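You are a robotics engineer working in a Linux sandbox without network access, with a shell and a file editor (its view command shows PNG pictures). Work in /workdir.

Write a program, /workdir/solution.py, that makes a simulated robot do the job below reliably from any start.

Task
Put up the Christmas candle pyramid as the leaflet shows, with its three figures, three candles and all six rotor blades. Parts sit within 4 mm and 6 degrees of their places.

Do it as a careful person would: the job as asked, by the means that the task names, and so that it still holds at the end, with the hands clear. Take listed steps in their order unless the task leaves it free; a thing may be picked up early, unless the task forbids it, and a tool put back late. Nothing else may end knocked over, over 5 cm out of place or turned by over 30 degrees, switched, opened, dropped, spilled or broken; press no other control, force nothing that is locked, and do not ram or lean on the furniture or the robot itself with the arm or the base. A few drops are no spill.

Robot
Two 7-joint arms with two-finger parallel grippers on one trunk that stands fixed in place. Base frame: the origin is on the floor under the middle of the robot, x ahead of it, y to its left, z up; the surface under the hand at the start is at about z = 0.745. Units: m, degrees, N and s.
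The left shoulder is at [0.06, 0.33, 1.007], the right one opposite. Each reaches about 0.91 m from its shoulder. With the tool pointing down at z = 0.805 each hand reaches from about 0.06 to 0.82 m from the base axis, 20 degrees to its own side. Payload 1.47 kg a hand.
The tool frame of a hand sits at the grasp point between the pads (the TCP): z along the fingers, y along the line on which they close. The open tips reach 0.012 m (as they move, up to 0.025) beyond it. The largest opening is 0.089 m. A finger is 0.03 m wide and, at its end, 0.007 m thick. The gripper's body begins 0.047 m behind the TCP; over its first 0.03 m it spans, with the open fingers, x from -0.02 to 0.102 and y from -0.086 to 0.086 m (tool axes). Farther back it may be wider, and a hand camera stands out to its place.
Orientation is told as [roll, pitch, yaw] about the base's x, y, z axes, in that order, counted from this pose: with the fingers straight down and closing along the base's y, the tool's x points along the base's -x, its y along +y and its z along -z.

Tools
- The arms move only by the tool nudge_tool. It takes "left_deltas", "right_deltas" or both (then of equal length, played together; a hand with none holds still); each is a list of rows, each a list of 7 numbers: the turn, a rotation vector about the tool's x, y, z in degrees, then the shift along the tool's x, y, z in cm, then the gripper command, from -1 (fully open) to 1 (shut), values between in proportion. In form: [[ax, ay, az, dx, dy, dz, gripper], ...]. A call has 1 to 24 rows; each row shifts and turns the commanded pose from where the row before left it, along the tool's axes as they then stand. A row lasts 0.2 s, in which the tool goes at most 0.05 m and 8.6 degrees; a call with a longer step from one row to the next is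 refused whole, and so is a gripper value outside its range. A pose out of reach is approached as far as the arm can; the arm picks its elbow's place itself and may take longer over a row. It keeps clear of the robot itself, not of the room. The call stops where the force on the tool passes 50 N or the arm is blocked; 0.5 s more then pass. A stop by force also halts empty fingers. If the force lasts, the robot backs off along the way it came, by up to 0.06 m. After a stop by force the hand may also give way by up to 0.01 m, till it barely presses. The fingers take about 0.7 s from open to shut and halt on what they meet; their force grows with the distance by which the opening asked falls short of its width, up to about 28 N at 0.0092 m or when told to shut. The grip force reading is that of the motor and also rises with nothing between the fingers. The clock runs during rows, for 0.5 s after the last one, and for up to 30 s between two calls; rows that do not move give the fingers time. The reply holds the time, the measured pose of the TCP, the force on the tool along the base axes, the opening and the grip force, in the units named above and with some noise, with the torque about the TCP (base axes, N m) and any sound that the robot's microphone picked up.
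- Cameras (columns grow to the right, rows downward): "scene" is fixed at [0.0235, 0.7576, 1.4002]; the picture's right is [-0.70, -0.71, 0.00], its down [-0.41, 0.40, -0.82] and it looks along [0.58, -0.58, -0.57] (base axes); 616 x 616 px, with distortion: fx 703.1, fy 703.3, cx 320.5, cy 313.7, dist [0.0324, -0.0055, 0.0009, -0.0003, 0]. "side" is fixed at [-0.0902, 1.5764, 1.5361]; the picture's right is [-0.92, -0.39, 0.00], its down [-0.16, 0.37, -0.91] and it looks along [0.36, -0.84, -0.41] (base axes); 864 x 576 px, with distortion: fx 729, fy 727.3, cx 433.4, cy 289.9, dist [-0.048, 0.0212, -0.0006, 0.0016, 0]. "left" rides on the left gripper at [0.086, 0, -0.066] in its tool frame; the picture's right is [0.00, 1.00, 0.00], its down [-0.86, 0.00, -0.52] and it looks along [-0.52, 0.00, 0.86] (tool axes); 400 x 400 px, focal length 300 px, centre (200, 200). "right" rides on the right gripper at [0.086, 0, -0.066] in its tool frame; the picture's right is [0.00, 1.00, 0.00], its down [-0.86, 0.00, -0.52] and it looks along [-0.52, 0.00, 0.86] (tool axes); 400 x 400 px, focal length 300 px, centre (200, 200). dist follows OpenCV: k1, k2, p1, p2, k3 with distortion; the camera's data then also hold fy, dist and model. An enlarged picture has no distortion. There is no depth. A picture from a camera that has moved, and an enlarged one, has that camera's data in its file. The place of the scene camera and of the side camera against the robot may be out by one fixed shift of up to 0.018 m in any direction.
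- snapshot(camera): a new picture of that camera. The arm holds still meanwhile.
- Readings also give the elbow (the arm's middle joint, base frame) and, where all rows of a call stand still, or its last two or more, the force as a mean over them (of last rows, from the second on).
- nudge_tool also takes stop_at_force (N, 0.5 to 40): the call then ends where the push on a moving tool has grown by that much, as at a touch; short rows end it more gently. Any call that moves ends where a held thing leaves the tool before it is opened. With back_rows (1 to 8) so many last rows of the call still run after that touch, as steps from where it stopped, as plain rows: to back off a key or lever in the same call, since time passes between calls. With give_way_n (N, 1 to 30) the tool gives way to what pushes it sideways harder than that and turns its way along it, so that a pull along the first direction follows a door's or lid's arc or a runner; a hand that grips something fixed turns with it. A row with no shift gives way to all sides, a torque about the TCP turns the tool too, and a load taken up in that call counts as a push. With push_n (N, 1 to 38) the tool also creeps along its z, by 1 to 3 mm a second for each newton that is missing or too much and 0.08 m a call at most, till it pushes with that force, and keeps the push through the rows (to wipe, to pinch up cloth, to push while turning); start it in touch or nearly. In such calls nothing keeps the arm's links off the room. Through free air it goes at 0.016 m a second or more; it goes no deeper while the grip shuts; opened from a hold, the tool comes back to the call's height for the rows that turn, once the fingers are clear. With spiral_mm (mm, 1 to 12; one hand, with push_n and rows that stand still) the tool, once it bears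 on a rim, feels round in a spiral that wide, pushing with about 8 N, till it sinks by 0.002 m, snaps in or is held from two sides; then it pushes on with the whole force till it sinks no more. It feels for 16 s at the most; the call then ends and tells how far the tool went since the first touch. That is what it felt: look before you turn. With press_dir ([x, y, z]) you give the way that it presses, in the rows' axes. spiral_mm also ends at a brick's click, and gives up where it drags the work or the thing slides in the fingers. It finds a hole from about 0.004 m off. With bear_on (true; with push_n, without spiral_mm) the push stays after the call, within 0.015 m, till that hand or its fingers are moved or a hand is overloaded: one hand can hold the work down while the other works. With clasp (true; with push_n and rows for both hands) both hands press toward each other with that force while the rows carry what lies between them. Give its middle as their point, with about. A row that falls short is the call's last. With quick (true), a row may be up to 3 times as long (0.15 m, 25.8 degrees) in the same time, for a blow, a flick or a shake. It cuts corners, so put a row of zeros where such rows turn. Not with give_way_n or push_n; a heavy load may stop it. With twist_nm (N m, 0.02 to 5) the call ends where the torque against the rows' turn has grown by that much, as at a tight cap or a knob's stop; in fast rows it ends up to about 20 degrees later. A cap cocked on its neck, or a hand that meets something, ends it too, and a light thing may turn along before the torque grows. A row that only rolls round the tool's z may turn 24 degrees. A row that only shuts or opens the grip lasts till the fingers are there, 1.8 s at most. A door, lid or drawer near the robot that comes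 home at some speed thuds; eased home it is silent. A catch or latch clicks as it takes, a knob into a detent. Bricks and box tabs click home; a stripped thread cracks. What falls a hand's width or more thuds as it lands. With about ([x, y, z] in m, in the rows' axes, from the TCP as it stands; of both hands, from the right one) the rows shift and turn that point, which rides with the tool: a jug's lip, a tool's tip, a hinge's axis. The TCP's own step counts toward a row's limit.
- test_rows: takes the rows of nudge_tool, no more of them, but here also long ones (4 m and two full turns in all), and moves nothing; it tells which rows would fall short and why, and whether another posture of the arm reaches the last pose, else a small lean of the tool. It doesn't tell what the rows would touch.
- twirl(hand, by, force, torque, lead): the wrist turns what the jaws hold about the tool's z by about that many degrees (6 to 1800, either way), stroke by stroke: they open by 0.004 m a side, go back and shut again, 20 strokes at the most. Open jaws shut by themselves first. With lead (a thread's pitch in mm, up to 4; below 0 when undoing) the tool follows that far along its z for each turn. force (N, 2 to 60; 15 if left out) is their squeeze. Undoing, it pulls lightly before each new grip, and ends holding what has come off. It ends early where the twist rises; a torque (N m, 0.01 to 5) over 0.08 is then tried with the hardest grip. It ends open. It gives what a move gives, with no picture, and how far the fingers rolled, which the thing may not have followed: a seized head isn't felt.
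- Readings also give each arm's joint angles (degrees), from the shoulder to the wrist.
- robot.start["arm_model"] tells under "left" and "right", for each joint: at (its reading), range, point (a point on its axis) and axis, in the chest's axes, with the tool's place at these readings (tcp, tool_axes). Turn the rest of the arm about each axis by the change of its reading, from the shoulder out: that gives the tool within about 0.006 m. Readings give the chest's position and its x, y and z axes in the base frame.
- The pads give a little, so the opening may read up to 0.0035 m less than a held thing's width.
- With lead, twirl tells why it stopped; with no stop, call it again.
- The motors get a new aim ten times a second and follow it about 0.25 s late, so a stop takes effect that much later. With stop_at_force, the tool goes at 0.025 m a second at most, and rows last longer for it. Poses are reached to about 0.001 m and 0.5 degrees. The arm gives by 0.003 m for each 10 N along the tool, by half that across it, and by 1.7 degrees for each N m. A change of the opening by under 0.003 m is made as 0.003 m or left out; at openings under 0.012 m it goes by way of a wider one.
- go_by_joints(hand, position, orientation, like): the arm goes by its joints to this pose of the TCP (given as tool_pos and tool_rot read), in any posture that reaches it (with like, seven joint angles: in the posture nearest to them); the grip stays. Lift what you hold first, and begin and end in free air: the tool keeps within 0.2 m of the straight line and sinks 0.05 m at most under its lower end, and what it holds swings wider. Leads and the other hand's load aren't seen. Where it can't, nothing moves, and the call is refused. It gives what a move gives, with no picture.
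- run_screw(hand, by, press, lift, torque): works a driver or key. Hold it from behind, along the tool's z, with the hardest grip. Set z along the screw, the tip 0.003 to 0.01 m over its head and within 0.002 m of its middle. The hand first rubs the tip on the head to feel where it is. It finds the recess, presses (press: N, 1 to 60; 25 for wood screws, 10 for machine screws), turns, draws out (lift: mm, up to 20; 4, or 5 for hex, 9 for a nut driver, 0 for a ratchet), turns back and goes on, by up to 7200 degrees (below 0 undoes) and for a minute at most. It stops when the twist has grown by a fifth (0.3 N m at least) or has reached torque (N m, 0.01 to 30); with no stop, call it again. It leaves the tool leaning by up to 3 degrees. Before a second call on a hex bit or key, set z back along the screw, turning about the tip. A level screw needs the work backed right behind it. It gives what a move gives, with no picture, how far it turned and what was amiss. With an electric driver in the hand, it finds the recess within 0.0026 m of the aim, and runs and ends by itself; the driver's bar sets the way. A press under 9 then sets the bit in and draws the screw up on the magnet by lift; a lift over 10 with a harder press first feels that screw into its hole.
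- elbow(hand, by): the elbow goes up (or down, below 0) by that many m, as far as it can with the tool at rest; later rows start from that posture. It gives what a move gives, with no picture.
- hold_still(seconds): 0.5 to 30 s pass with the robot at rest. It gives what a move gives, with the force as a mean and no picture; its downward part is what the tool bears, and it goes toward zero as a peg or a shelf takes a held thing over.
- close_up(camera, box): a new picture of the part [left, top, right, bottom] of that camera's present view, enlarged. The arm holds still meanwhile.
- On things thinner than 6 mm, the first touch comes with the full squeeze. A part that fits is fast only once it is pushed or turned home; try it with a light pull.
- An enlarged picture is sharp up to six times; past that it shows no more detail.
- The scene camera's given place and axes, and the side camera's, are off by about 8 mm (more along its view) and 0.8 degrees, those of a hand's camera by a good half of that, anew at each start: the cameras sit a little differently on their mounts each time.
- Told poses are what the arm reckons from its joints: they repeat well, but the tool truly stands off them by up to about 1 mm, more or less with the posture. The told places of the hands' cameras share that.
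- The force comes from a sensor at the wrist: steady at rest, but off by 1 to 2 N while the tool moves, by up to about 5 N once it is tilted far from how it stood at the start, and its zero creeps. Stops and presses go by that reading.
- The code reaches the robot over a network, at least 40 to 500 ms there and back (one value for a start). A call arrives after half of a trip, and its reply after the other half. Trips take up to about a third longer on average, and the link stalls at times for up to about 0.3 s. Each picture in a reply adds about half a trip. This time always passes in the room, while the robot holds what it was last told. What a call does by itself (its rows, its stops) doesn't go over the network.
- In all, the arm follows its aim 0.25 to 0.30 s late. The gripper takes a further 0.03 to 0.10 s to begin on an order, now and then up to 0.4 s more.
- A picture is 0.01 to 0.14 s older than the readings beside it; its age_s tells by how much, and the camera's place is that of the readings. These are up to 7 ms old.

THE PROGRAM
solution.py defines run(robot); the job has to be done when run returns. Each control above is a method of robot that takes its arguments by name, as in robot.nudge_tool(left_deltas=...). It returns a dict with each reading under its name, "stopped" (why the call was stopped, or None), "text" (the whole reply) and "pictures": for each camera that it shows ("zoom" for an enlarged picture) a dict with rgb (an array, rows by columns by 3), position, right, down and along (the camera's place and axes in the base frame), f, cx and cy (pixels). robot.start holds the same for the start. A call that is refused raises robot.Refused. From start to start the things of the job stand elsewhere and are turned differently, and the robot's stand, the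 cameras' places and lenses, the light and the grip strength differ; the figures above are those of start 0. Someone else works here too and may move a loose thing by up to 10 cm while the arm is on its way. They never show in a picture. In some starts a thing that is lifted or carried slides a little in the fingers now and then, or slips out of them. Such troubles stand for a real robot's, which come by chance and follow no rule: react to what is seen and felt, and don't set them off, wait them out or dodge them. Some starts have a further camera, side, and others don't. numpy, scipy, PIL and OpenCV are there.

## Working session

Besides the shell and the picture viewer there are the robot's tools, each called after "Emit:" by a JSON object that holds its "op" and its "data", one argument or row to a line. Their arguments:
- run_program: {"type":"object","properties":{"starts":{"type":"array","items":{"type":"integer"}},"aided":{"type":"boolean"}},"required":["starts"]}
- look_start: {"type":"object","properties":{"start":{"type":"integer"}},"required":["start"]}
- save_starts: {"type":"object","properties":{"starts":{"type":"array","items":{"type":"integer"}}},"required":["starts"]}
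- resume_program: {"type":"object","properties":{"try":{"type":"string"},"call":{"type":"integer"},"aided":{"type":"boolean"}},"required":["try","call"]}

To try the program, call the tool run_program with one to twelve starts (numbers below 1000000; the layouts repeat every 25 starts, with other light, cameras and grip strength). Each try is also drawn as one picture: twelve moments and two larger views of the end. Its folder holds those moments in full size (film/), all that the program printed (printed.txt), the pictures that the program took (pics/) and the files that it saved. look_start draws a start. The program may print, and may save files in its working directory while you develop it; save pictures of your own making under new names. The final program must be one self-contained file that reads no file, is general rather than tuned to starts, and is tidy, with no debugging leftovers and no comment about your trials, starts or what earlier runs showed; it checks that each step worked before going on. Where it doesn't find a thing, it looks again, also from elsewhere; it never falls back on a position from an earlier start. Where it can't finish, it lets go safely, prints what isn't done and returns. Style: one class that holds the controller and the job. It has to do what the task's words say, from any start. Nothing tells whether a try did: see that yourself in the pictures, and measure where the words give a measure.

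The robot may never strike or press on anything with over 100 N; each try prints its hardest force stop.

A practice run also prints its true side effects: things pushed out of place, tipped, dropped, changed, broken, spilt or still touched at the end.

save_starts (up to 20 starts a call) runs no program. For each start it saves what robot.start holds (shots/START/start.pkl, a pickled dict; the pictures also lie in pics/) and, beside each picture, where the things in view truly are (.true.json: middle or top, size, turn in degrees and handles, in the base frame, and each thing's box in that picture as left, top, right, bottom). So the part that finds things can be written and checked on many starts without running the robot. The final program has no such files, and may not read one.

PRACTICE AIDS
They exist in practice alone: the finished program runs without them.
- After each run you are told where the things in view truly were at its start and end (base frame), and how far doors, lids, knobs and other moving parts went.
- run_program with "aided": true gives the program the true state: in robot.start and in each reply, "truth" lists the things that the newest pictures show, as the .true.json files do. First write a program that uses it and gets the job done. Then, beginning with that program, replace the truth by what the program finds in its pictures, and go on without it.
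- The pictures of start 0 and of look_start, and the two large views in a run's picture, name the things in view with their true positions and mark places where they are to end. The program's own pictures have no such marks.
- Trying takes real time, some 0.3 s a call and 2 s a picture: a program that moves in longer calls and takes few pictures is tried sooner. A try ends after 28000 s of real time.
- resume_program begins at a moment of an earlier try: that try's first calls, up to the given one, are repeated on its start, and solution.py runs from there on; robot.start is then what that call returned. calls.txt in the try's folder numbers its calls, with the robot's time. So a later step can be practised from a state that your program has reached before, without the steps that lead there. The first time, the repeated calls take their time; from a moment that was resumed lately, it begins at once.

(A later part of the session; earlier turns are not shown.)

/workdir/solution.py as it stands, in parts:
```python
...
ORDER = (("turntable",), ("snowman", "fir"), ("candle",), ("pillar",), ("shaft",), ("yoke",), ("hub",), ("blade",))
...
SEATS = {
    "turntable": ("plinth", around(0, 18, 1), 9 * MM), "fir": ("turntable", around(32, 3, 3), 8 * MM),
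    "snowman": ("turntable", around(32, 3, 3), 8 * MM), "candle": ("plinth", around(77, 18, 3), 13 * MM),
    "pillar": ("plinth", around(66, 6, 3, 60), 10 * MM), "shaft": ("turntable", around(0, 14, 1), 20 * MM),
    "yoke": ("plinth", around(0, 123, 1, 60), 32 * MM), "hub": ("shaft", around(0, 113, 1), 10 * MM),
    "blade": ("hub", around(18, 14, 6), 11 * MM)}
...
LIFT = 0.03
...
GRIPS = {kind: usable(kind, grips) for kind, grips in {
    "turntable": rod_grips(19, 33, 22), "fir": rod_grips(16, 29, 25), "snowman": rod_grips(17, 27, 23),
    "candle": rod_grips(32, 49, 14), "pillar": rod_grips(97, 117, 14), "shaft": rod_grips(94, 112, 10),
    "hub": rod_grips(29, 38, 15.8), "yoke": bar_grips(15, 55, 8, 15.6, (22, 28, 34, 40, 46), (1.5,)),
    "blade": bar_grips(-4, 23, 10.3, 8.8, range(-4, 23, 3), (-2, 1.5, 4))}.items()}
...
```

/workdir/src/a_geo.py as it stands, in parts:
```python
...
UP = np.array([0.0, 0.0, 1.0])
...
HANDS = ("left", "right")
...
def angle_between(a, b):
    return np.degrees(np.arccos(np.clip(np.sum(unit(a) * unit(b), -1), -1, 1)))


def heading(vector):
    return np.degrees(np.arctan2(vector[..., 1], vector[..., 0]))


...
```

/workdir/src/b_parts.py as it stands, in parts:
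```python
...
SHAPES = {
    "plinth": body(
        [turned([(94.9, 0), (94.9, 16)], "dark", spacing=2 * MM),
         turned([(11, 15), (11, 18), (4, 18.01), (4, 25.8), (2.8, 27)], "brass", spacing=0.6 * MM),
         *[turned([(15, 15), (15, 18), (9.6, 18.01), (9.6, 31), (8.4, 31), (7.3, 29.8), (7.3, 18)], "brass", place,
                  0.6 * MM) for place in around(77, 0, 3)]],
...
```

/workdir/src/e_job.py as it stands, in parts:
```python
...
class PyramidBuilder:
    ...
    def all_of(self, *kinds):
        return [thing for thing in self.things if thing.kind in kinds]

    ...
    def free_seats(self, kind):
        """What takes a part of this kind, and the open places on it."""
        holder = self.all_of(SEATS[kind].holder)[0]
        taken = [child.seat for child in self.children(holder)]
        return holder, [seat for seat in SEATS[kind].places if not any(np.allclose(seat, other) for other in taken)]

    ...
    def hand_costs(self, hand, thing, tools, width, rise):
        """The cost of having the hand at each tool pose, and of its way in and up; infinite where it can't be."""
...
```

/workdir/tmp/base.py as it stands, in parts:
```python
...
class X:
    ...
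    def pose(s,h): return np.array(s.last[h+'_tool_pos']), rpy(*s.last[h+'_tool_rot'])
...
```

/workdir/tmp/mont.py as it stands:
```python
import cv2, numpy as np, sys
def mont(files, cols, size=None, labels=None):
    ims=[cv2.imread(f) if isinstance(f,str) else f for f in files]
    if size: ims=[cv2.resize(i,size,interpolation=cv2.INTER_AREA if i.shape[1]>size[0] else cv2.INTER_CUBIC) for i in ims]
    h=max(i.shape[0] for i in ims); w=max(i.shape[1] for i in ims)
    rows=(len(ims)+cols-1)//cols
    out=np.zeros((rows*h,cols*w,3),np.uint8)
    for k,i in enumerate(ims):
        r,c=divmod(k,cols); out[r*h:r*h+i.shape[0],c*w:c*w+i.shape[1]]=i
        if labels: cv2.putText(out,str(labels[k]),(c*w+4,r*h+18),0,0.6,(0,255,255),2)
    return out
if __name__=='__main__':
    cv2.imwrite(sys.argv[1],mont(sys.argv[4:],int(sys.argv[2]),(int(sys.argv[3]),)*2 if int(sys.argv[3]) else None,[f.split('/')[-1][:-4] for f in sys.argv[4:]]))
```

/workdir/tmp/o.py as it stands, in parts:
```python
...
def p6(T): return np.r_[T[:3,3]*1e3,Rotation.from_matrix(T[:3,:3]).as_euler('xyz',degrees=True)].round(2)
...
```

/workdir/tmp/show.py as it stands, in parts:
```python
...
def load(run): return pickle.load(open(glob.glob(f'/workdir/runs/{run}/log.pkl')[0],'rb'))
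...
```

```bash
cd /workdir && sed -n 420,810p src/e_job.py
```

```text
            self.relocate(thing, pose)
        return support

    def locate_holder(self, holder, view):
        """Finds what is to take a part in a wide view; the turntable and the hub may have spun."""
        members = [child for child in self.children(holder) if child.kind in (*FIGURES, "blade")]
        for reach in (60, 180) if holder.kind in ("turntable", "hub") else (0,):
            if self.locate(holder, [view], PLAY[holder.kind], members, range(-reach, reach + 1, 20)) > SEEN:
                return True
        return False

    def check_grip(self, view):
        """Measures how the held part sits in the fingers, where it may have slid."""
        load, view.load = self.held[view.side], []
        sights, pivot = [(view, load.shape, np.eye(4))], view.tool @ shift(0, 0, TIP - 0.01)
        pose, support = fit(sights, view.tool @ load.gripped, (0.6, 0.4, 0.6, 1.5, 2, 1.5), pivot)
        slid, better = fit(sights, view.tool @ load.gripped, (5, 0.5, 5, 2, 12, 2), pivot)
        if better > support + 0.08:
            pose, load.gripped = slid, inverse(view.tool) @ slid
        load.in_hand, view.load = inverse(view.tool) @ pose, [(load.shape, pose)]

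    # ------------------------------------------------------------ planning

    def hand_costs(self, hand, thing, tools, width, rise):
        """The cost of having the hand at each tool pose, and of its way in and up; infinite where it can't be."""
        obstacles, arm = self.obstacles(thing), self.arms[hand]
        joints, costs = solve(arm, tools)
        gaps = clearance(link_balls(arm, joints), obstacles) - 8 * MM
        for poses, far in ((tools, False), (tools @ shift(0, 0, -0.02), False), (tools @ BACK_OFF, True),
                           (shift(0, 0, rise / 2) @ tools, False), (shift(0, 0, rise) @ tools, True)):
            live = np.isfinite(costs) & (gaps > MM)
            if live.any():
                gaps[live] = np.minimum(gaps[live], clearance(carried(poses[live], whole_hand(width + 2 * SLACK)),
                                                              obstacles, 12 * MM))
                if far:
                    costs[live] = np.maximum(costs[live], solve(arm, poses[live], joints[live])[1])
        return costs + squeeze(gaps)

    def chart(self, thing, pose, rise):
        """The tool poses for a thing at a pose, by grip and spin, with a first guess of their cost for each hand."""
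        grips, obstacles = GRIPS[thing.kind], self.obstacles(thing)
        tools = levelled(thing.kind, pose) @ spins(thing.kind) @ np.array([grip.pose for grip in grips])[:, None]
        sketches = {width: hand_sketch(width + 2 * SLACK) for width in {grip.width for grip in grips}}
        sketches = np.array([sketches[grip.width] for grip in grips])
        gaps = np.where(tools[..., 2, 2] < -0.2, 1.0, 0.0)
        for part in np.split(sketches, [12], 1):
            live = np.nonzero(gaps > MM)
            gaps[live] = np.minimum(gaps[live], clearance(carried(tools[live], part[live[0]]), obstacles, 12 * MM))
        costs, live = np.array([squeeze(gaps)] * 2), gaps > MM
        if live.any():
            _, some, index = np.unique(np.round(tools[live][:, :3, :2].reshape(-1, 6), 2), True, True, axis=0)
            for hand, mine in zip(HANDS, costs):
                mine[live] += solve(self.arms[hand], tools[live][some])[1][index.ravel()] + 0.15 * self.parked[hand]
        # After failures, chance leads to other ways of doing it.
        whims = 0.5 * min(thing.failures, 3) * (self.luck.random((2, 1, len(tools[0]))) + self.luck.random((len(grips), 1)))
        return Record(pose=pose, rise=rise, tools=tools, costs=costs + whims + 0.15, whims=whims,
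                      checked=np.zeros((2, len(grips)), bool))

    def seat_costs(self, kind):
        """The holder, its open places and their cost: far ones go first, and the rotor stays in balance."""
        holder, seats = self.free_seats(kind)
        places = np.array([(holder.pose @ seat)[:3, 3] for seat in seats])
        if kind == "blade":
            weight = sum(child.seat[:3, 0] for child in self.children(holder))
            return holder, seats, np.array([0.6 * norm(weight + seat[:3, 0]) for seat in seats])
        return holder, seats, (kind in FIGURES) * 15 * (norm(places[:, :2]).max() - norm(places[:, :2]))

    def stopovers(self, thing):
        """Free places between and on the trays where a thing can be laid down for another grip."""
        trays, others = self.all_of("frame tray", "blade tray"), self.obstacles(thing)
        lines = [apply(holder.pose, np.linspace([-0.1, 0, 0], [0.1, 0, 0], 9)) for holder in trays]
        spots = np.vstack([lines[0] + share * (lines[1] - lines[0]) for share in np.linspace(-0.15, 1.15, 33)])
        spots[:, 2] = TABLE + 6 * MM * (clearance(dots(spots + 3 * MM * UP)[:, None], trays, table=False) < 0)
        disc = np.array([polar((thing.shape.radius + 5 * MM) * np.sqrt(i / 150), 137.5 * i) + 3 * MM * UP for i in range(151)])
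        spots = spots[clearance(np.array([dots(spot + disc) for spot in spots]), others, table=False) > 2 * MM]
        room = clearance(dots(spots + 0.05 * UP)[:, None], self.obstacles(thing, *trays), 0.15, table=False)
        chosen = []
        for spot in spots[np.argsort(-room)]:
            if len(chosen) < 4 and all(norm(spot - other) > 0.1 for other in chosen):
                chosen.append(spot)
        poses = [shift(*spot) @ turn("z", angle) @ LYING.get(thing.kind, np.eye(4)) @ shift(*-thing.shape.middle)
                 for spot, angle in product(chosen, range(0, 360, 45))]
        return [shift(0, 0, pose_floor[2] - TABLE - lowest(thing.shape, pose)) @ pose
                for pose, pose_floor in zip(poses, np.repeat(chosen, 8, 0))]

    def cheapest_way(self, thing, start, ends, extras, stops):
        """The best grip from the start to one of the ends, or to a stop from which another grip gets there."""
        grips, charts = GRIPS[thing.kind], [start, *ends, *stops]
        own = np.array([grip.cost for grip in grips])
        exact = np.where([grip.exact for grip in grips], own, np.inf)
        best, count = np.array([chart.costs.min(-1) for chart in charts]), len(ends) + 1
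        for _ in range(500):
            finishes = best[1:count] + extras[:, None, None] + exact
            onward = best[count:] + finishes.min(0)
            totals = best[0] + np.vstack([finishes, best[count:] + own + onward.min((1, 2), keepdims=True) + 1.5])
            target, side, grip = np.unravel_index(np.argmin(totals), totals.shape)
            if np.isinf(totals.min()):
                break
            needs = [(0, side, grip), (target + 1, side, grip)]
            if target + 1 >= count:
                second = np.unravel_index(np.argmin(onward[target + 1 - count]), best[0].shape)
                needs += [(target + 1, *second), (1 + np.argmin(finishes[:, second[0], second[1]]), *second)]
            for index, *choice in needs:
                chart, choice = charts[index], tuple(choice)
                if not chart.checked[choice]:
                    live = np.isfinite(chart.costs[choice])
                    chart.costs[choice][live] = chart.whims[choice][live] + 0.15 * self.parked[HANDS[choice[0]]] + self.hand_costs(
                        HANDS[choice[0]], thing, chart.tools[choice[1]][live], grips[choice[1]].width, chart.rise)
                    chart.checked[choice], best[index][choice] = True, chart.costs[choice].min()
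                    break
            else:
                tool = start.tools[grip, np.argmin(start.costs[side, grip])]
                return Record(cost=totals.min(), hand=HANDS[side], thing=thing, width=grips[grip].width,
                              grip=inverse(thing.pose) @ tool, stop=charts[target + 1].pose if target + 1 >= count else None)
        return None

    def plan(self, thing):
        """How to take a thing so that it gets to its place, by way of a stop-over if need be; or None."""
        holder, seats, extras = self.seat_costs(thing.kind)
        start = self.chart(thing, thing.pose, LIFT)
        ends = [self.chart(thing, holder.pose @ seat, SEATS[thing.kind].free + 0.02) for seat in seats]
        plan = self.cheapest_way(thing, start, ends, extras, [])
        if (not plan or plan.cost > 7 + 5 * thing.moves) and np.isfinite(start.costs).any():
            plan = self.cheapest_way(thing, start, ends, extras, [self.chart(thing, pose, LIFT) for pose in self.stopovers(thing)])
        return plan

    def best_hold(self, hand, poses, extras, rise):
        """The handiest of these poses for the held part: its number and the tool pose for it, or None."""
        load, tool = self.held[hand], self.tool(hand)
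        tools = np.array([pose @ spins(load.kind) @ inverse(load.in_hand) for pose in poses])
        costs = self.hand_costs(hand, load, tools.reshape(-1, 4, 4), load.width, rise).reshape(len(poses), -1)
        costs += np.array(extras)[:, None] + 0.1 * np.array([norm(twist(tool, row)) for row in tools])
        best = np.unravel_index(np.argmin(costs), costs.shape)
        return (best[0], tools[best]) if np.isfinite(costs[best]) else None

    def is_covered(self, thing):
        """Whether another loose thing lies on it."""
        points = apply(thing.pose, thinned(thing.shape.skin, 3 * MM))
        loose = [other for other in self.obstacles(thing) if other.kind in SEATS and not other.parent]
        return clearance(dots(np.vstack([points + rise * MM * UP for rise in (5, 12, 20)])), loose, table=False) < -0.5 * MM

    # ------------------------------------------------------------ taking and placing

    def inspect(self, hand, thing, base):
        """Finds a thing's exact pose from two views near a tool pose; False if it is not there."""
        points, views = apply(thing.pose, thinned(thing.shape.skin, thing.shape.radius / 3)), []
        self.move(hand, self.outlook(hand, shift(0, 0, 0.03) @ base, points, [thing], base, (0, -20, 20)))
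        views.append(self.picture(hand))
        before = thing.pose
        if self.locate(thing, views, (2.5, 2.5, 2, 4, 4, 4)) < SEEN:
            return False
        self.move(hand, self.outlook(hand, base, points, [thing], self.tool(hand)))
        views.append(self.picture(hand, apply(thing.pose, thing.shape.skin)))
        thing.pose, support = fit([(view, thing.shape, np.eye(4)) for view in views], thing.pose, (2, 2, 2, 3, 3, 3),
                                  others=self.surroundings(thing))
        return support > SEEN and norm((thing.pose - before)[:3, 3]) < 0.03

    def take(self, plan):
        """Looks closely at a thing, grips it and lifts it."""
        hand, thing = plan.hand, plan.thing
        self.clear_for(hand)
        self.set_jaws(hand, plan.width + 2 * SLACK)
        if not self.inspect(hand, thing, thing.pose @ plan.grip @ BACK_OFF):
            self.lose(thing)
            raise Setback(f"the {thing.kind} is not where it was")
        if self.note_if_seated(thing):
            return
        goal = thing.pose @ plan.grip
        if clearance(carried(goal, whole_hand(plan.width + 2 * SLACK)), self.obstacles(thing)) < -0.5 * MM:
            raise Setback(f"the {thing.kind} lies otherwise than it seemed")
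        self.move(hand, goal @ shift(0, 0, -0.035))
        if self.glide(hand, goal @ shift(0, 0, -0.01), 5 * MM, touch=5):
            self.glide(hand, goal, 2 * MM, touch=4)
        if norm((self.tool(hand) - goal)[:3, 3]) > 2.5 * MM:
            self.glide(hand, goal @ BACK_OFF)
            raise Setback(f"the fingers met something on their way to the {thing.kind}")
        self.set_jaws(hand, 0)
        if not -4.5 * MM < self.gap(hand) - plan.width < 2.5 * MM:
            self.set_jaws(hand, max(plan.width, self.gap(hand)) + 2 * SLACK)
            self.glide(hand, goal @ BACK_OFF)
            raise Setback(f"the fingers did not close on the {thing.kind}")
        thing.gripped = inverse(self.tool(hand)) @ thing.pose
        thing.gripped[1, 3] -= apply(thing.gripped, apply(plan.grip, np.array([0, 0, TIP - 0.005])))[1]
        thing.in_hand, thing.width, thing.stop, thing.origin, thing.tries = thing.gripped, plan.width, plan.stop, thing.pose, 0
        self.held[hand] = thing
        if not self.slide(hand, LIFT * UP, 3 * MM, touch=15):
            self.release(hand)
            raise Setback(f"the {thing.kind} is caught")

    def release(self, hand):
        load = self.held[hand]
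        load.pose, self.held[hand] = self.load_pose(hand), None
        self.set_jaws(hand, load.width + 2 * SLACK)
        self.glide(hand, self.aim[hand] @ BACK_OFF, 5 * MM, touch=5)

    def put_down(self, hand):
        """Sets the held part on its stop-over, or else where it came from or on any free place."""
        load = self.held[hand]
        choice = self.best_hold(hand, [load.origin if load.stop is None else load.stop], [0], LIFT)
        for rise in () if choice else (0, 0.012):
            poses = [shift(0, 0, rise) @ pose for pose in self.stopovers(load)]
            choice = choice or poses and self.best_hold(hand, poses, np.zeros(len(poses)), LIFT)
        if not choice:
            raise Setback(f"there is no place for the {load.kind}")
        self.move(hand, shift(0, 0, LIFT) @ choice[1])
        self.slide(hand, -(LIFT - 0.008) * UP, 4 * MM, touch=4) and self.slide(hand, -0.011 * UP, MM, touch=3)
        self.release(hand)
        load.moves += 1

    def insert(self, hand, goal):
        """Feels the held part into its seat, where goal is its pose; False if it found no way in."""
        load, axis = self.held[hand], goal[:3, 2]
        depth, spacing = SEATS[load.kind].depth, (0.5 if load.kind == "blade" else 1.0) * MM

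        def height():
            return (self.load_pose(hand) - goal)[:3, 3] @ axis

        self.slide(hand, (depth + 2.5 * MM - height()) * axis, 2 * MM, touch=4)
        for i in range(6 + 4 * load.tries):
            aside = goal[:3, :3] @ polar(spacing * np.sqrt(i), 137.5 * i + 60 * load.tries)
            miss = (self.load_pose(hand) - goal)[:3, 3] - height() * axis - aside
            if norm(miss) > 0.35 * MM:
                self.slide(hand, -0.75 * miss)
            at_rest = self.force(hand)
            for push in (3.5, 6, 8):
                self.slide(hand, -(height() + 4 * MM) * axis, MM, touch=push)
                if not 1.5 * MM < height() < depth - 3 * MM:
                    break
                # It is in, but binds: the hand follows the sideways push.
                pushed = self.force(hand) - at_rest
                self.slide(hand, 0.2 * MM * (pushed - (pushed @ axis) * axis) + 0.7 * MM * axis)
            if height() < min(0.4 * depth, 4 * MM):
                return True
            self.slide(hand, (depth + 2.5 * MM - height()) * axis, 3 * MM)
        self.slide(hand, (SEATS[load.kind].free + 0.015 - height()) * axis, 3 * MM)
        return False

    def choose_seat(self, hand):
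        """The holder, and the pose on it, for the held part; None if the grip allows none."""
        load = self.held[hand]
        holder, seats, extras = self.seat_costs(load.kind)
        choice = self.best_hold(hand, [holder.pose @ seat for seat in seats], extras, SEATS[load.kind].free + 0.02)
        return choice and (holder, inverse(holder.pose) @ choice[1] @ load.in_hand)

    def place(self, hand, holder, seat):
        """Brings the held part to its place, looking on the way, sets it in and checks it."""
        load = self.held[hand]
        free = SEATS[load.kind].free
        pegs = self.all_of("pillar") if load.kind == "yoke" else []

        def hover(height):
            return holder.pose @ seat @ shift(0, 0, free + height) @ inverse(load.in_hand)

        def mouth(radius):
            ring = around(66, 10, 3) if pegs else around(radius, free / MM, 8)
            return (holder.pose @ seat @ np.array(ring))[:, :3, 3]

        self.move(hand, self.outlook(hand, hover(0.035), mouth(8), [holder, *pegs], hover(0.01), (0, -25, 25)))
        views = [self.picture(hand)]
        self.check_grip(views[0])
        if not self.locate_holder(holder, views[0]):
            self.find_plinth()
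            raise Setback(f"the {holder.kind} is not where it was")
        _, seat = self.choose_seat(hand) or (None, None)
        if seat is None:
            raise Setback(f"the {load.kind} can't be set in with this grip")
        self.move(hand, self.outlook(hand, hover(0.012), mouth(8), [holder, *pegs], self.tool(hand)))
        views.append(self.picture(hand, mouth(30)))
        if self.locate(holder, views, PLAY[holder.kind], pegs) < SEEN:
            raise Setback(f"the {holder.kind} can't be made out")
        self.move(hand, hover(0.007))
        views.append(self.picture(hand, np.vstack([mouth(15), apply(self.load_pose(hand), load.shape.skin)])))
        self.check_grip(views[-1])
        self.locate(holder, views, np.multiply(PLAY[holder.kind], 0.5), pegs)
        self.glide(hand, hover(0.004), 2 * MM, touch=4)
        if not self.insert(hand, holder.pose @ seat):
            raise Setback(f"the {load.kind} did not go in")
        self.release(hand)
        self.verify(hand, load, holder, seat)

    def verify(self, hand, thing, holder, seat):
        """Checks that a thing has stayed in its place."""
        thing.pose = holder.pose @ seat
        view = self.picture(hand, np.vstack([apply(part.pose, part.shape.skin) for part in (thing, holder)[:1 + (holder.kind == "hub")]]))
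        if holder.kind == "hub":
            self.locate(holder, [view], PLAY["hub"])
            thing.pose = holder.pose @ seat
        thing.pose, support = fit([(view, thing.shape, np.eye(4))], thing.pose, (0.5, 0.5, 2.5, 3, 3, 3), thing.pose,
                                  self.surroundings(thing))
        if support < SEEN or not self.note_if_seated(thing):
            self.look_again(thing)

    def look_again(self, thing):
        """Measures a thing anew from two sides."""
        middle = apply(thing.pose, thing.shape.middle)
        views = self.survey([(middle, 0.16 + thing.shape.radius, 20, side) for side in (35, -35)])
        if self.locate(thing, views, (2.5, 2.5, 2.5, 5, 5, 5)) < SEEN:
            self.lose(thing)
            raise Setback(f"the {thing.kind} is not where it should be")
        self.note_if_seated(thing)

    # ------------------------------------------------------------ the job

    def get_ready(self):
        """Raises the hands and checks their cameras."""
        for hand in HANDS:
            self.slide(hand, max(0, 1.08 - self.tool(hand)[2, 3]) * UP, 0.04)
        for hand, outward in (("right", -1), ("left", 1)):
            self.clear_for(hand)
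            results = []
            for side in (10, 25, -5, 40):
                if not results or results[-1][1] < 0.68:
                    self.go_to(hand, [shift(0.58, outward * 0.2, 1.05) @ leaning(-outward * side, 48)])
                    results.append(self.calibrate(hand))
            self.mount_error[hand] = max(results, key=lambda result: result[1])[0]

    def deliver(self, hand):
        load = self.busy_with = self.held[hand]
        choice = load.stop is None and load.tries < 3 and load.kind in self.due() and self.choose_seat(hand)
        try:
            self.place(hand, *choice) if choice else self.put_down(hand)
        finally:
            load.tries += 1

    def fetch(self):
        """Takes the next part: awkward ones first, while there is a choice of places."""
        loose = [thing for thing in self.all_of(*self.due()) if not thing.parent]
        loose.sort(key=lambda thing: (self.is_covered(thing), thing.failures // 2, -round(tilt(thing.pose) / 20)))
        for self.busy_with in loose:
            plan = self.plan(self.busy_with)
            if plan:
                return self.take(plan)
        self.look_again(self.busy_with)
        raise Setback(f"no grip suits the {self.busy_with.kind}")

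    def advance(self):
        """Takes the next step of the job."""
        holding, self.busy_with = [hand for hand in HANDS if self.held[hand]], None
        if holding:
            self.deliver(holding[0])
        elif self.missing():
            self.search()
        else:
            self.fetch()

    def recover(self):
        """After a setback: counts it against the thing in hand, and lifts the hands out of tight spots."""
        if self.busy_with:
            self.busy_with.failures += 1
        for hand in HANDS:
            if self.room(hand, self.joints(hand)[None])[0] < 5 * MM:
                self.slide(hand, 0.02 * UP, 4 * MM, touch=5)

    def build(self):
        setbacks = 0
        while self.due() and setbacks < 40 and self.vain_searches < 4:
            try:
                self.advance()
            except Setback as setback:
                print(f"Setback: {setback}.")
                setbacks += 1
                with suppress(Setback):
                    self.recover()

    def leave(self):
        """Lets go of whatever is still held, and takes the hands clear."""
        for hand in HANDS:
            with suppress(Setback):
                if self.held[hand]:
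                    self.put_down(hand)
            with suppress(Setback):
                if self.held[hand]:
                    self.slide(hand, (TABLE - self.tool(hand)[2, 3]) * UP, 4 * MM, touch=3)
                    self.release(hand)
        for hand in HANDS:
            with suppress(Setback):
                self.park(hand)

    def run(self):
        with suppress(Setback):
            self.get_ready()
            self.build()
        self.leave()
        undone = [f"{self.to_do(kind)} x {kind}" for kinds in ORDER for kind in kinds if self.to_do(kind)]
        print("Not done: " + ", ".join(undone) if undone else "The pyramid is up.")


def run(robot):
    PyramidBuilder(robot).run()
```

```bash
cd /workdir && cat tmp/dev.py; echo ------; cat tmp/m1.py; echo ------; cat tmp/mk.py; echo ------; cat tmp/show.py; echo -----; cat tmp/o.py; echo -----; cat tmp/t2.py
```

```text
# ======================================================== development only
import pickle, time, traceback, base64, zlib
TRACE = open('trace.txt', 'w'); PICS = []; FITS = []; T0 = time.time(); CALLS = [0]; B = [None]
def p6(T): return ' '.join(f'{v:.2f}' for v in np.r_[T[:3, 3] * 1e3, Rotation.from_matrix(T[:3, :3]).as_euler('xyz', degrees=True)])
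def log(*a): print(f'[{CALLS[0]} {time.time() - T0:.0f}s cpu{time.process_time():.0f}]', *a, file=TRACE, flush=True)
class Proxy:
    def __init__(s, r): s.r = r; s.start = r.start; s.Refused = r.Refused
    def __getattr__(s, n):
        def call(**k):
            CALLS[0] += 1; out = getattr(s.r, n)(**k)
            if out.get('stopped'): log('   STOPPED', n, out['stopped'])
            if 'truth' in out: s.truth = out['truth']
            if 'heard' in out['text'] or 'sound' in out['text']: log('   SOUND', [l for l in out['text'].split('\n') if 'heard' in l or 'sound' in l])
            return out
        return call
NAMES = {id(s): k for k, s in SHAPES.items()}; NAMES[id(FINGER)] = 'finger'
_fit = fit; QUIET = [0]
def fit(sights, pose, spread, frame=None, others=(), search=True):
    out, sup = _fit(sights, pose, spread, frame, others, search)
    if sights and not QUIET[0] and NAMES[id(sights[0][1])] != 'finger':
        d = out @ inverse(pose); m = apply(pose, sights[0][1].middle)
        log(f'  fit#{len(FITS)}', NAMES[id(sights[0][1])], 'pics', sorted({v.n for v, _, _ in sights}), f'sup {sup:.2f} moved', ((apply(d, m) - m) * 1e3).round(2), Rotation.from_matrix(d[:3, :3]).as_rotvec(degrees=True).round(1), '->', p6(out))
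        FITS.append(dict(sights=[(v.n, NAMES[id(s)], o) for v, s, o in sights], start=pose, pose=out, spread=spread, frame=frame, others=[(NAMES[id(s)], p) for s, p in others]))
    return out, sup
_detect = detect
def detect(kind, views, centre, reach, known, luck):
    QUIET[0] += 1; out = _detect(kind, views, centre, reach, known, luck); QUIET[0] -= 1
    log('  detect', kind, [v.n for v in views][::max(1, len(views) - 1)], [(round(float(t.merit), 2), *(t.pose[:3, 3] * 1e3).round().astype(int).tolist(), round(angle_between(t.pose[:3, 2], UP))) for t in out[:KIT[kind] + 1]])
    return out
def wrap(name, before=None, after=None):
    if not hasattr(PyramidBuilder, name): return
    old = getattr(PyramidBuilder, name)
    def new(s, *a, **k):
        if before: before(s, *a, **k)
        try: out = old(s, *a, **k)
        except Setback as e:
            if not hasattr(e, 'told'): e.told = 1; log('SETBACK in', name, ':', e)
            raise
        if after: after(s, out, *a, **k)
        return out
    setattr(PyramidBuilder, name, new)
def keep(s, v, hand, points=None):
    v.n = len(PICS); PICS.append(dict(jpg=cv2.imencode('.png', v.rgb)[1], pose=v.pose, f=v.f, centre=v.centre, tool=v.tool, gap=v.gap, hand=hand, load=(s.held[hand].kind, s.held[hand].in_hand.copy()) if s.held[hand] else None))
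wrap('picture', after=keep)
wrap('calibrate', after=lambda s, o, h: log('calibrate', h, round(o, 2), p6(s.mount_error[h])))
def desc(T): return f'az {heading(T[:3, 2]):.0f} lean {angle_between(T[:3, 2], -UP):.0f} cam {"up" if T[2, 0] > 0 else "low"}'
wrap('take', before=lambda s, p: log('TAKE', p.thing.kind, p6(p.thing.pose), p.hand, f'cost {p.cost:.2f}', desc(p.thing.pose @ p.grip), '=>', desc(p.tool), 'goal', p.goal), after=lambda s, o, p: log('  lifted gap', s.gap(p.hand), 'F', s.force(p.hand)))
wrap('insert', before=lambda s, h, g, d, *a: log('  insert from', p6(inverse(shift(*g[:3, 3])) @ s.tool(h) @ inverse(g) @ shift(*g[:3, 3])), 'F', s.force(h)), after=lambda s, o, h, g, d, *a: log('  inserted', o, p6(inverse(shift(*g[:3, 3])) @ s.tool(h) @ inverse(g) @ shift(*g[:3, 3])), 'F', s.force(h)))
for n in ('place', 'move', 'swing', 'nudge', 'install', 'outlooks'): wrap(n)
def state_of(b):
    ix = {id(t): i for i, t in enumerate(b.things)}
    d = {k: v for k, v in b.__dict__.items() if k not in ('robot', 'state', 'things', 'held')}
    d['things'] = [{**{k: v for k, v in t.__dict__.items() if k != 'shape'}, 'parent': ix.get(id(t.parent))} for t in b.things]
    d['held'] = {h: ix.get(id(t)) for h, t in b.held.items()}; d['calls'] = CALLS[0]
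    return d
def checkpoint(b, tag=''):
    pickle.dump(state_of(b), open(f'ck{CALLS[0]}.pkl', 'wb')); log('checkpoint', tag)
def restore(robot, d):
    b = PyramidBuilder.__new__(PyramidBuilder); CALLS[0] = d.pop('calls'); b.__dict__.update(d); b.robot = robot; b.state = robot.start
    b.things = [Record(shape=SHAPES[t['kind']], **t) for t in d['things']]
    for t in b.things: t.parent = None if t.parent is None else b.things[t.parent]
    b.held = {h: None if i is None else b.things[i] for h, i in d['held'].items()}
    return b
wrap('install', after=lambda s, o, *a: checkpoint(s))
wrap('take_stock', after=lambda s, o, *a: (log('missing', s.missing()), checkpoint(s)))
def run(robot):
    robot = Proxy(robot)
    b = B[0] = restore(robot, pickle.loads(zlib.decompress(base64.b64decode(RESUME)))) if RESUME else PyramidBuilder(robot)
    try: main(b)
    except BaseException: log(traceback.format_exc()); print(traceback.format_exc()[-300:])
    finally: pickle.dump(dict(pics=PICS, fits=FITS, state=state_of(b)), open('log.pkl', 'wb')); log('end')
------
def main(b):
    if not RESUME:
        b.get_ready(); b.take_stock()
    for kinds in ORDER:
        while any(not t.parent for t in b.all_of(*kinds)):
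            b.install(kinds)
------
import sys,glob,base64,zlib
src=''.join(open(f).read() for f in sorted(glob.glob('/workdir/src/*.py')))
if len(sys.argv)>1:
    ck=base64.b64encode(zlib.compress(open(sys.argv[2],'rb').read())).decode() if len(sys.argv)>2 else ''
    src+=open('/workdir/tmp/dev.py').read()+f'RESUME = {ck!r}\n'+open(sys.argv[1]).read()
open('/workdir/solution.py','w').write(src); compile(src,'s','exec')
------
exec(open('/workdir/tmp/o.py').read())
SH=dict(SHAPES,finger=FINGER)
def load(run): return pickle.load(open(glob.glob(f'/workdir/runs/{run}/log.pkl')[0],'rb'))
def vw(L,n):
    d=L['pics'][n]; v=make_view(cv2.imdecode(d['jpg'],1),d['pose'],d['f'],d['centre'],d['tool'],d['gap']); v.n=n; v.side=d['hand']; v.load=d['load']; return v
def showfit(L,k,scale=1.5,which=-1):
    F=L['fits'][k]; n=sorted({s[0] for s in F['sights']})[which]; v=vw(L,n)
    if v.load and v.load[0]!=F['sights'][0][1]: v.hand.append((SH[v.load[0]],v.tool@v.load[1]))
    im=cv2.resize(v.rgb[...,::-1],None,fx=scale,fy=scale,interpolation=cv2.INTER_CUBIC)
    for m,s,o in F['sights']:
        if m==n:
            p,w=visible_edges(v,SH[s],F['pose']@o,[(SH[a],b) for a,b in F['others']],500)
            for u in (project(v,p)+.5)*scale-.5: cv2.circle(im,tuple(np.round(u*8).astype(int).tolist()),5,(255,255,0),-1,cv2.LINE_AA,3)
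    cv2.putText(im,f'#{k} p{n}',(4,16),0,.55,(0,255,255),2); return im
if __name__=='__main__':
    L=load(sys.argv[1]); sc=float(sys.argv[3])
    ims=[cv2.resize(vw(L,int(a[1:])).rgb[...,::-1],None,fx=sc,fy=sc) if a[0]=='p' else showfit(L,int(a),sc) for a in sys.argv[4:]]
    cv2.imwrite('/workdir/tmp/a.png',mont(ims,int(sys.argv[2])))
-----
import sys,pickle,json,glob,time,os
sys.path.insert(0,'/workdir/tmp')
from mont import mont
for f in sorted(glob.glob('/workdir/src/*.py')): exec(compile(open(f).read(),f,'exec'))
def toview(d):
    if 'make_view' in globals(): return make_view(d['rgb'],d['pose'],d['f'],d['centre'],d['tool'],d['gap'])
    return Record(rgb=d['rgb'],tone=cv2.GaussianBlur(np.log(d['rgb'].astype(np.float32)+25),(0,0),0.7),pose=d['pose'],f=d['f'],centre=d['centre'],tool=d['tool'],gap=d['gap'],hand=[(FINGER,d['tool']@p) for p in finger_poses(d['gap'])])
def draw(view,items,scale=1,others=(),im=None,col=(255,255,0)):
    if im is None: im=cv2.resize(view.rgb[...,::-1],None,fx=scale,fy=scale,interpolation=cv2.INTER_CUBIC)
    for sh,pose in items:
        p,w=visible_edges(view,sh,pose,others,1500)
        for u in (project(view,p)+.5)*scale-.5: cv2.circle(im,tuple(np.round(u*8).astype(int).tolist()),4,col,-1,cv2.LINE_AA,3)
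    return im
def survey(s):
    D=pickle.load(open(f'runs/014_start{s}/log.pkl','rb')); return D,[toview(d) for d in D['log'] if d['f']<310]
STARTS=[25, 26, 27, 30, 31, 33, 36, 38, 40, 43, 46, 48]
def p6(T): return np.r_[T[:3,3]*1e3,Rotation.from_matrix(T[:3,:3]).as_euler('xyz',degrees=True)].round(2)
np.set_printoptions(suppress=True,linewidth=200)
-----
exec(open('tmp/o.py').read()); exec(open('tmp/tr.py').read())
# offline planner test
def desc(T): return f'az{heading(T[:3, 2]):.0f} ln{angle_between(T[:3, 2], -UP):.0f}{"" if T[2, 0] > -.05 else "L"}'
for s in map(int,sys.argv[1:]):
    st=pickle.load(open(f'shots/{s%25}/start.pkl','rb'))
    b=PyramidBuilder(Record(start=st)); T0=time.time()
    b.things=[Record(kind=k,shape=SHAPES[k],pose=P,parent=None,seat=None,failures=0,moves=0) for k,P in pickle.load(open(f'tmp/known{s}.pkl','rb'))]
    out=[]
    for kinds in ORDER:
        while True:
            loose=[t for t in b.all_of(*kinds) if not t.parent]
            if not loose: break
            loose.sort(key=lambda thing: (b.is_covered(thing), thing.failures // 2, -round(tilt(thing.pose) / 20)))
            t0=time.time()
            for t in loose:
                p=b.plan(t)
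                if p: break
                out.append(f'[NO {t.kind} {p6(t.pose).round().astype(int).tolist()}]')
            if not p: t.parent,seats=b.free_seats(t.kind); t.seat=seats[0]; t.pose=t.parent.pose@t.seat; continue
            line=f'{t.kind[:3]}{tilt(t.pose):.0f} {p.hand[0]} {p.cost:.1f} {desc(t.pose@p.grip)}'
            if p.stop is not None: t.pose=p.stop; t.moves+=1; line+=f' STOP {p6(p.stop)[:2].round()}'
            else:
                t.in_hand=inverse(p.grip); t.width=p.width; b.held[p.hand]=t; c=b.choose_seat(p.hand); b.held[p.hand]=None
                if not c: line+=' NOSEAT'; c=b.free_seats(t.kind); c=c[0],c[1][0]
                t.pose=c[0].pose@c[1]; line+='>'+desc(t.pose@p.grip); assert b.note_if_seated(t)
            b.parked={h:h!=p.hand for h in HANDS}
            if p.cost>3 or time.time()-t0>8 or 'STOP' in line: out.append(line+f' {time.time()-t0:.0f}s')
    print(s,round(time.time()-T0),'; '.join(out),flush=True)
```

View /workdir/start0/pics/000_scene.png

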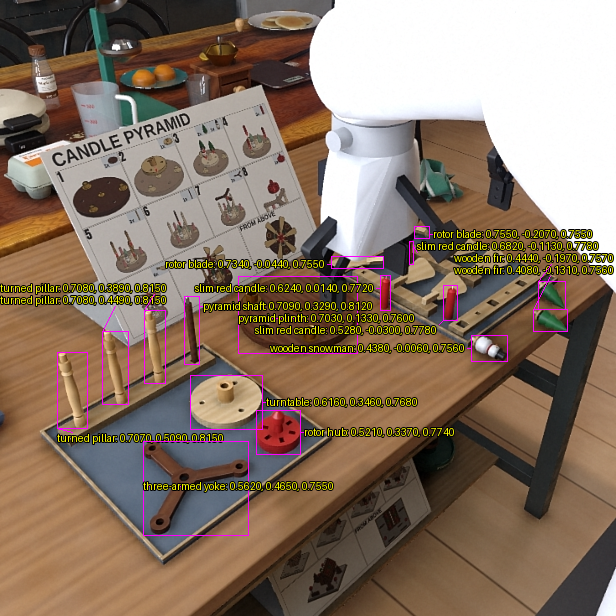

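```bash
cd /workdir && cat > tmp/t3.py <<'E'
exec(open('tmp/o.py').read())
def desc(T): return f'az{heading(T[:3, 2]):.0f} ln{angle_between(T[:3, 2], -UP):.0f}{"" if T[2, 0] > -.05 else "L"}'
s=int(sys.argv[1])
st=pickle.load(open(f'shots/{s%25}/start.pkl','rb'))
b=PyramidBuilder(Record(start=st))
b.things=[Record(kind=k,shape=SHAPES[k],pose=P,parent=None,seat=None,failures=0,moves=0) for k,P in pickle.load(open(f'tmp/known{s}.pkl','rb'))]
for kinds in ORDER[:-1]:
    for t in b.all_of(*kinds):
        t.parent,seats=b.free_seats(t.kind); t.seat=seats[0]; t.pose=t.parent.pose@t.seat
hub=b.all_of('hub')[0]; print(p6(hub.pose))
bl=b.all_of('blade'); G=GRIPS['blade']
print(len(G), [p6(t.pose).round().tolist() for t in bl])
def gd(g):
    z=g.pose[:3,2]; return f'{np.degrees(np.arctan2(z[0],-z[2])):.0f}{"o" if g.pose[0,0]*-z[2]+g.pose[2,0]*z[0]>0 else "i"}'
ex=[i for i,g in enumerate(G) if g.exact]
keys=sorted({gd(G[i]) for i in ex},key=lambda k:(k[-1],int(k[:-1]))); print(keys)
def table(t,pose,rise):
    tools=pose@np.array([G[i].pose for i in ex]); out=[]
    for h in HANDS:
        c=b.hand_costs(h,t,tools,G[0].width,rise)+np.array([G[i].cost for i in ex])
        out.append(' '.join(f'{min(c[j] for j,i in enumerate(ex) if gd(G[i])==k):4.1f}' for k in keys))
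    return out
print(' '*14,' '.join(f'{k:>4}' for k in keys))
for t in bl[:6]:
    o=table(t,t.pose,LIFT); print('rack L az',f'{heading(t.pose[:3,0]):4.0f}',o[0]); print('     R        ',o[1])
seats=SEATS['blade'].places
for i in range(6):
    for j,t in enumerate(bl[:5]): t.pose=hub.pose@seats[(i+1+j)%6]
    o=table(bl[-1],hub.pose@seats[i],0.031); print('seat L az',f'{heading((hub.pose@seats[i])[:3,0]):4.0f}',o[0]); print('     R        ',o[1])
E
OMP_NUM_THREADS=1 python3 tmp/t3.py 25
```

```text
[704.04 132.53 891.06   0.03   0.03 150.24]
424 [[567.0, -17.0, 766.0, -2.0, 2.0, -90.0], [632.0, -139.0, 764.0, -4.0, 2.0, -90.0], [633.0, -17.0, 767.0, -3.0, 3.0, -90.0], [566.0, -139.0, 768.0, -2.0, 4.0, -90.0], [699.0, -72.0, 763.0, -27.0, 11.0, 36.0], [709.0, -201.0, 765.0, -32.0, 13.0, -9.0]]
['-55i', '-45i', '-35i', '-25i', '-15i', '-5i', '15i', '25i', '-25o', '-15o', '15o', '25o', '35o', '45o', '55o']
               -55i -45i -35i -25i -15i  -5i  15i  25i -25o -15o  15o  25o  35o  45o  55o
rack L az  -90  inf  inf  inf  3.5  1.8  1.6  2.6  3.1  4.3  2.3  2.1  2.3  2.5  2.7  2.7
     R          3.0  2.7  2.6  2.0  1.7  1.6  2.6  3.1  2.8  2.2  2.1  2.3  2.8  inf  inf
rack L az  -90  inf  inf  inf  inf  inf  inf  inf  inf  inf  inf  inf  inf  inf  inf  3.4
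     R          inf  inf  inf  inf  2.4  2.2  3.2  inf  inf  2.9  2.7  inf  inf  inf  inf
rack L az  -90  inf  inf  inf  inf  inf  2.4  inf  inf  inf  inf  2.1  2.2  inf  inf  inf
     R          2.9  2.6  2.5  2.0  1.7  1.6  inf  inf  2.9  2.2  2.3  inf  inf  inf  inf
rack L az  -90  inf  inf  inf  inf  inf  inf  2.4  2.5  inf  inf  1.9  1.6  1.9  2.1  2.4
     R          2.4  2.2  2.0  1.8  1.4  1.3  2.3  2.4  2.6  1.9  1.8  1.6  1.8  2.0  2.2
rack L az   36  inf  inf  inf  inf  1.8  1.6  2.2  2.1  inf  2.3  1.7  1.3  1.5  1.8  2.1
     R          inf  inf  inf  inf  inf  inf  inf  inf  inf  inf  1.8  1.3  1.6  1.9  1.8
rack L az   -9  inf  inf  inf  inf  inf  inf  inf  inf  inf  inf  inf  inf  1.6  1.4  1.6
     R          inf  inf  inf  inf  inf  inf  inf  2.0  inf  inf  inf  1.1  1.3  1.5  1.9
seat L az  150  3.7  2.3  2.2  inf  inf  inf  inf  inf  inf  inf  inf  inf  inf  inf  inf
     R          inf  inf  inf  inf  inf  inf  inf  inf  inf  inf  inf  inf  inf  inf  inf
seat L az -150  2.7  2.0  2.2  inf  inf  inf  inf  inf  inf  inf  inf  inf  inf  inf  inf
     R          2.6  1.9  2.1  inf  inf  inf  inf  inf  inf  inf  inf  inf  inf  inf  inf
seat L az  -90  inf  inf  inf  inf  inf  inf  inf  inf  inf  inf  inf  inf  2.2  2.2  2.8
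     R          2.7  2.2  inf  inf  inf  inf  inf  inf  inf  inf  inf  inf  inf  inf  inf
seat L az  -30  inf  inf  inf  inf  inf  inf  inf  inf  inf  inf  inf  inf  2.2  2.4  3.0
     R          inf  inf  inf  inf  inf  inf  inf  inf  inf  inf  inf  inf  inf  inf  inf
seat L az   30  inf  inf  inf  inf  inf  inf  inf  inf  inf  inf  inf  inf  2.2  2.2  3.0
     R          inf  inf  inf  inf  inf  inf  inf  inf  inf  inf  inf  inf  2.3  2.1  2.9
seat L az   90  2.6  1.9  2.2  inf  inf  inf  inf  inf  inf  inf  inf  inf  inf  inf  inf
     R          inf  inf  inf  inf  inf  inf  inf  inf  inf  inf  inf  inf  inf  inf  3.7
```

```bash
cd /workdir && ls runs/015_start20 runs/015_start20/pics | head -30; tail -5 runs/015_start20/calls.txt | cut -c1-200; cat runs/015_start20/printed.txt | tail -5 | cut -c1-600; cat tmp/tr.py; python3 - <<'E'
import json,glob
f=sorted(glob.glob('/workdir/runs/015_start20/pics/*.true.json'))
print(len(f))
if f: print(open(f[-1]).read()[:900])
E
```

```text
runs/015_start20:
calls.txt
ck223.pkl
ck246.pkl
ck270.pkl
ck298.pkl
ck326.pkl
ck351.pkl
ck375.pkl
ck402.pkl
ck429.pkl
ck456.pkl
ck485.pkl
ck512.pkl
ck543.pkl
ck568.pkl
ck596.pkl
film
film.png
log.pkl
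pics
printed.txt
solution.py
trace.txt

runs/015_start20/pics:
000_left.json
000_left.png
000_right.json
000_right.png
592 1130.1 s nudge_tool
593 1132.4 s nudge_tool
594 1133.5 s nudge_tool
595 1136.3 s nudge_tool
596 1136.5 s close_up
               ~~~^^^^^^^^^^^^
  File "solution.py", line 1306, in install
    raise Setback("no plan")
<run_path>.Setback: no plan

NAME={'pyramid plinth':'plinth','turntable':'turntable','wooden snowman':'snowman','wooden fir':'fir','slim red candle':'candle','turned pillar':'pillar','pyramid shaft':'shaft','three-armed yoke':'yoke','rotor hub':'hub','rotor blade':'blade'}
def truth(s):
    T={}
    for f in glob.glob(f'/workdir/shots/{s%25}/pics/*.true.json'):
        for t in json.load(open(f))['things']: T[(t['name'],tuple(t['centre']))]=t
    return [dict(t,kind=NAME[t['name']]) for t in T.values()]
0
```

```bash
cd /workdir && python3 - <<'E'
import json
d=json.load(open('shots/0/pics/000_scene.true.json'))
print(d.keys())
for t in d['things']: print(t)
E
grep -n "TAKE\|inserted" runs/015_start20/trace.txt | cut -c1-170 | head -40
```

```text
dict_keys(['time_s', 'things'])
{'name': 'pyramid plinth', 'centre': [0.703, 0.133, 0.76], 'size': [0.19, 0.19, 0.031], 'yaw': 0.0, 'tilt': 0, 'foot_top_z': [0.745, 0.776], 'box': [238, 276, 357, 353]}
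{'name': 'turntable', 'centre': [0.616, 0.346, 0.768], 'size': [0.096, 0.096, 0.034], 'yaw': -89.0, 'tilt': 0, 'foot_top_z': [0.751, 0.785], 'box': [190, 375, 262, 429]}
{'name': 'wooden snowman', 'centre': [0.438, -0.006, 0.756], 'size': [0.023, 0.023, 0.058], 'yaw': 93.0, 'tilt': 94, 'foot_top_z': [0.74, 0.772], 'box': [471, 335, 507, 361]}
{'name': 'wooden fir', 'centre': [0.408, -0.131, 0.756], 'size': [0.025, 0.025, 0.06], 'yaw': 89.0, 'tilt': 94, 'foot_top_z': [0.738, 0.773], 'box': [533, 309, 567, 331]}
{'name': 'wooden fir', 'centre': [0.444, -0.197, 0.757], 'size': [0.025, 0.025, 0.06], 'yaw': 88.0, 'tilt': 111, 'foot_top_z': [0.732, 0.782], 'box': [538, 281, 565, 309]}
{'name': 'slim red candle', 'centre': [0.624, 0.014, 0.772], 'size': [0.014, 0.014, 0.055], 'yaw': -27.0, 'tilt': 0, 'foot_top_z': [0.745, 0.8], 'box': [380, 275, 390, 310]}
{'name': 'turned pillar', 'centre': [0.707, 0.509, 0.815], 'size': [0.014, 0.014, 0.127], 'yaw': -89.0, 'tilt': 0, 'foot_top_z': [0.752, 0.879], 'box': [57, 352, 87, 428]}
{'name': 'slim red candle', 'centre': [0.528, -0.03, 0.778], 'size': [0.014, 0.014, 0.055], 'yaw': 7.0, 'tilt': 0, 'foot_top_z': [0.751, 0.806], 'box': [443, 285, 457, 320]}
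{'name': 'turned pillar', 'centre': [0.708, 0.449, 0.815], 'size': [0.014, 0.014, 0.127], 'yaw': -89.0, 'tilt': 0, 'foot_top_z': [0.752, 0.879], 'box': [102, 331, 128, 404]}
{'name': 'slim red candle', 'centre': [0.682, -0.113, 0.778], 'size': [0.014, 0.014, 0.055], 'yaw': -160.0, 'tilt': 0, 'foot_top_z': [0.751, 0.806], 'box': [409, 241, 413, 264]}
{'name': 'turned pillar', 'centre': [0.708, 0.389, 0.815], 'size': [0.014, 0.014, 0.127], 'yaw': -89.0, 'tilt': 0, 'foot_top_z': [0.752, 0.879], 'box': [144, 310, 165, 383]}
{'name': 'pyramid shaft', 'centre': [0.709, 0.329, 0.812], 'size': [0.01, 0.01, 0.123], 'yaw': -89.0, 'tilt': 0, 'foot_top_z': [0.751, 0.874], 'box': [184, 296, 199, 364]}
{'name': 'three-armed yoke', 'centre': [0.562, 0.465, 0.755], 'size': [0.136, 0.118, 0.008], 'yaw': -89.0, 'tilt': 0, 'foot_top_z': [0.751, 0.759], 'box': [143, 441, 248, 535]}
{'name': 'rotor hub', 'centre': [0.521, 0.337, 0.774], 'size': [0.056, 0.056, 0.047], 'yaw': -89.0, 'tilt': 0, 'foot_top_z': [0.751, 0.798], 'box': [256, 410, 300, 454]}
{'name': 'rotor blade', 'centre': [0.734, -0.044, 0.755], 'size': [0.101, 0.036, 0.028], 'yaw': 36.0, 'tilt': 29, 'foot_top_z': [0.725, 0.786], 'box': [331, 256, 383, 268]}
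{'name': 'rotor blade', 'centre': [0.755, -0.207, 0.755], 'size': [0.101, 0.036, 0.028], 'yaw': -9.0, 'tilt': 34, 'foot_top_z': [0.723, 0.788], 'box': [414, 226, 429, 238]}
34:[223 483s cpu127] TAKE turntable 611.71 302.07 750.91 -0.18 0.27 -177.91 left cost 0.54 az 36 lean 0 cam up => az -82 lean 0 cam up goal 0
43:[243 521s cpu129]   inserted None 0.13 0.57 -0.67 -0.02 0.09 0.15 F [ 0.  -0.1 -1. ]
46:[246 557s cpu161] TAKE fir 495.29 -196.51 752.69 -0.62 0.42 -19.47 left cost 1.59 az -143 lean 1 cam up => az -50 lean 0 cam up goal 0
56:[267 608s cpu163]   inserted None 0.71 0.20 0.42 -0.00 0.18 -0.02 F [0.3 0.  0. ]
59:[270 641s cpu184] TAKE fir 495.75 -278.57 752.31 -0.47 0.47 -42.41 right cost 1.60 az -177 lean 1 cam low => az -46 lean 0 cam low goal 0
69:[295 703s cpu186]   inserted None -0.24 0.89 0.16 -0.01 0.09 0.12 F [-0.3  2.1  1.3]
72:[298 719s cpu194] TAKE snowman 579.95 -34.21 745.50 -0.22 -1.57 84.54 left cost 1.75 az 90 lean 12 cam up => az 18 lean 10 cam up goal 0
81:[323 768s cpu197]   inserted None -0.35 0.23 -0.08 0.03 -0.14 -0.19 F [1.7 1.  2.4]
84:[326 783s cpu204] TAKE candle 497.01 -236.54 754.75 1.73 0.36 -76.77 left cost 0.35 az -60 lean 20 cam up => az -24 lean 20 cam up goal 2
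94:[348 827s cpu206]   inserted None 0.34 0.02 2.34 0.08 -0.01 0.14 F [0.5 0.  0.1]
97:[351 836s cpu211] TAKE candle 524.01 -91.39 753.18 0.47 0.08 128.20 left cost 0.38 az -45 lean 10 cam up => az -10 lean 10 cam up goal 0
107:[372 878s cpu213]   inserted None 0.36 0.27 2.57 0.19 0.06 -0.05 F [ 0.8 -0.4  0.3]
110:[375 885s cpu215] TAKE candle 495.93 -153.60 754.73 -1.09 -0.12 154.17 left cost 0.38 az -47 lean 19 cam up => az 80 lean 20 cam up goal 0
120:[399 931s cpu217]   inserted None -0.40 0.37 2.57 -0.19 -0.07 -0.24 F [0.5 1.  0.3]
123:[402 938s cpu219] TAKE shaft 704.90 286.91 750.22 0.41 -0.21 -81.57 left cost 0.36 az -4 lean 20 cam up => az -29 lean 20 cam up goal 0
132:[426 981s cpu222]   inserted None 0.44 0.19 -1.55 -0.07 -0.02 -0.06 F [ 0.4  0.  -0.3]
135:[429 987s cpu223] TAKE yoke 537.02 419.61 750.11 -0.09 -0.34 2.07 left cost 2.35 az 1 lean 5 cam up => az -114 lean 5 cam up goal 0
144:[453 1038s cpu227]   inserted None -0.36 0.61 -2.21 0.09 0.07 0.18 F [ 0.4 -0.3 -0.5]
147:[456 1044s cpu228] TAKE hub 515.87 290.36 751.01 -0.21 -0.35 -87.26 left cost 0.35 az 107 lean 20 cam up => az -18 lean 20 cam up goal 0
156:[482 1104s cpu232]   inserted None -0.25 0.00 -1.97 0.17 -0.08 0.09 F [ 0.2 -0.4 -0.4]
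159:[485 1126s cpu250] TAKE blade 632.76 -67.56 766.27 -3.64 3.04 -89.57 right cost 2.08 az 102 lean 18 cam up => az 28 lean 15 cam up goal 1
168:[509 1185s cpu253]   inserted None -0.08 0.20 0.68 0.24 -0.30 0.09 F [ 0.4 -0.2  4. ]
171:[512 1219s cpu274] TAKE blade 567.25 -67.44 765.67 -2.78 2.65 -89.88 left cost 2.45 az 110 lean 8 cam up => az -89 lean 5 cam up goal 4
180:[540 1292s cpu278]   inserted None 0.44 -0.65 -0.82 -0.19 -0.25 0.27 F [0.2 0.  2.8]
183:[543 1317s cpu293] TAKE blade 566.99 -189.27 765.66 -3.30 2.17 -90.08 right cost 2.60 az -104 lean 13 cam up => az -17 lean 20 cam up goal 2
192:[565 1384s cpu297]   inserted None 0.59 0.63 -2.03 0.07 -0.03 -0.00 F [ 0.5 -0.2  3.4]
195:[568 1397s cpu302] TAKE blade 699.06 -67.66 765.92 -3.15 3.01 -89.75 right cost 3.15 az 93 lean 48 cam up => az 80 lean 44 cam up goal 1
205:[593 1463s cpu307]   inserted None 0.60 -0.57 10.49 0.01 -0.36 -0.07 F [ 0.6 -0.7  3.6]
```

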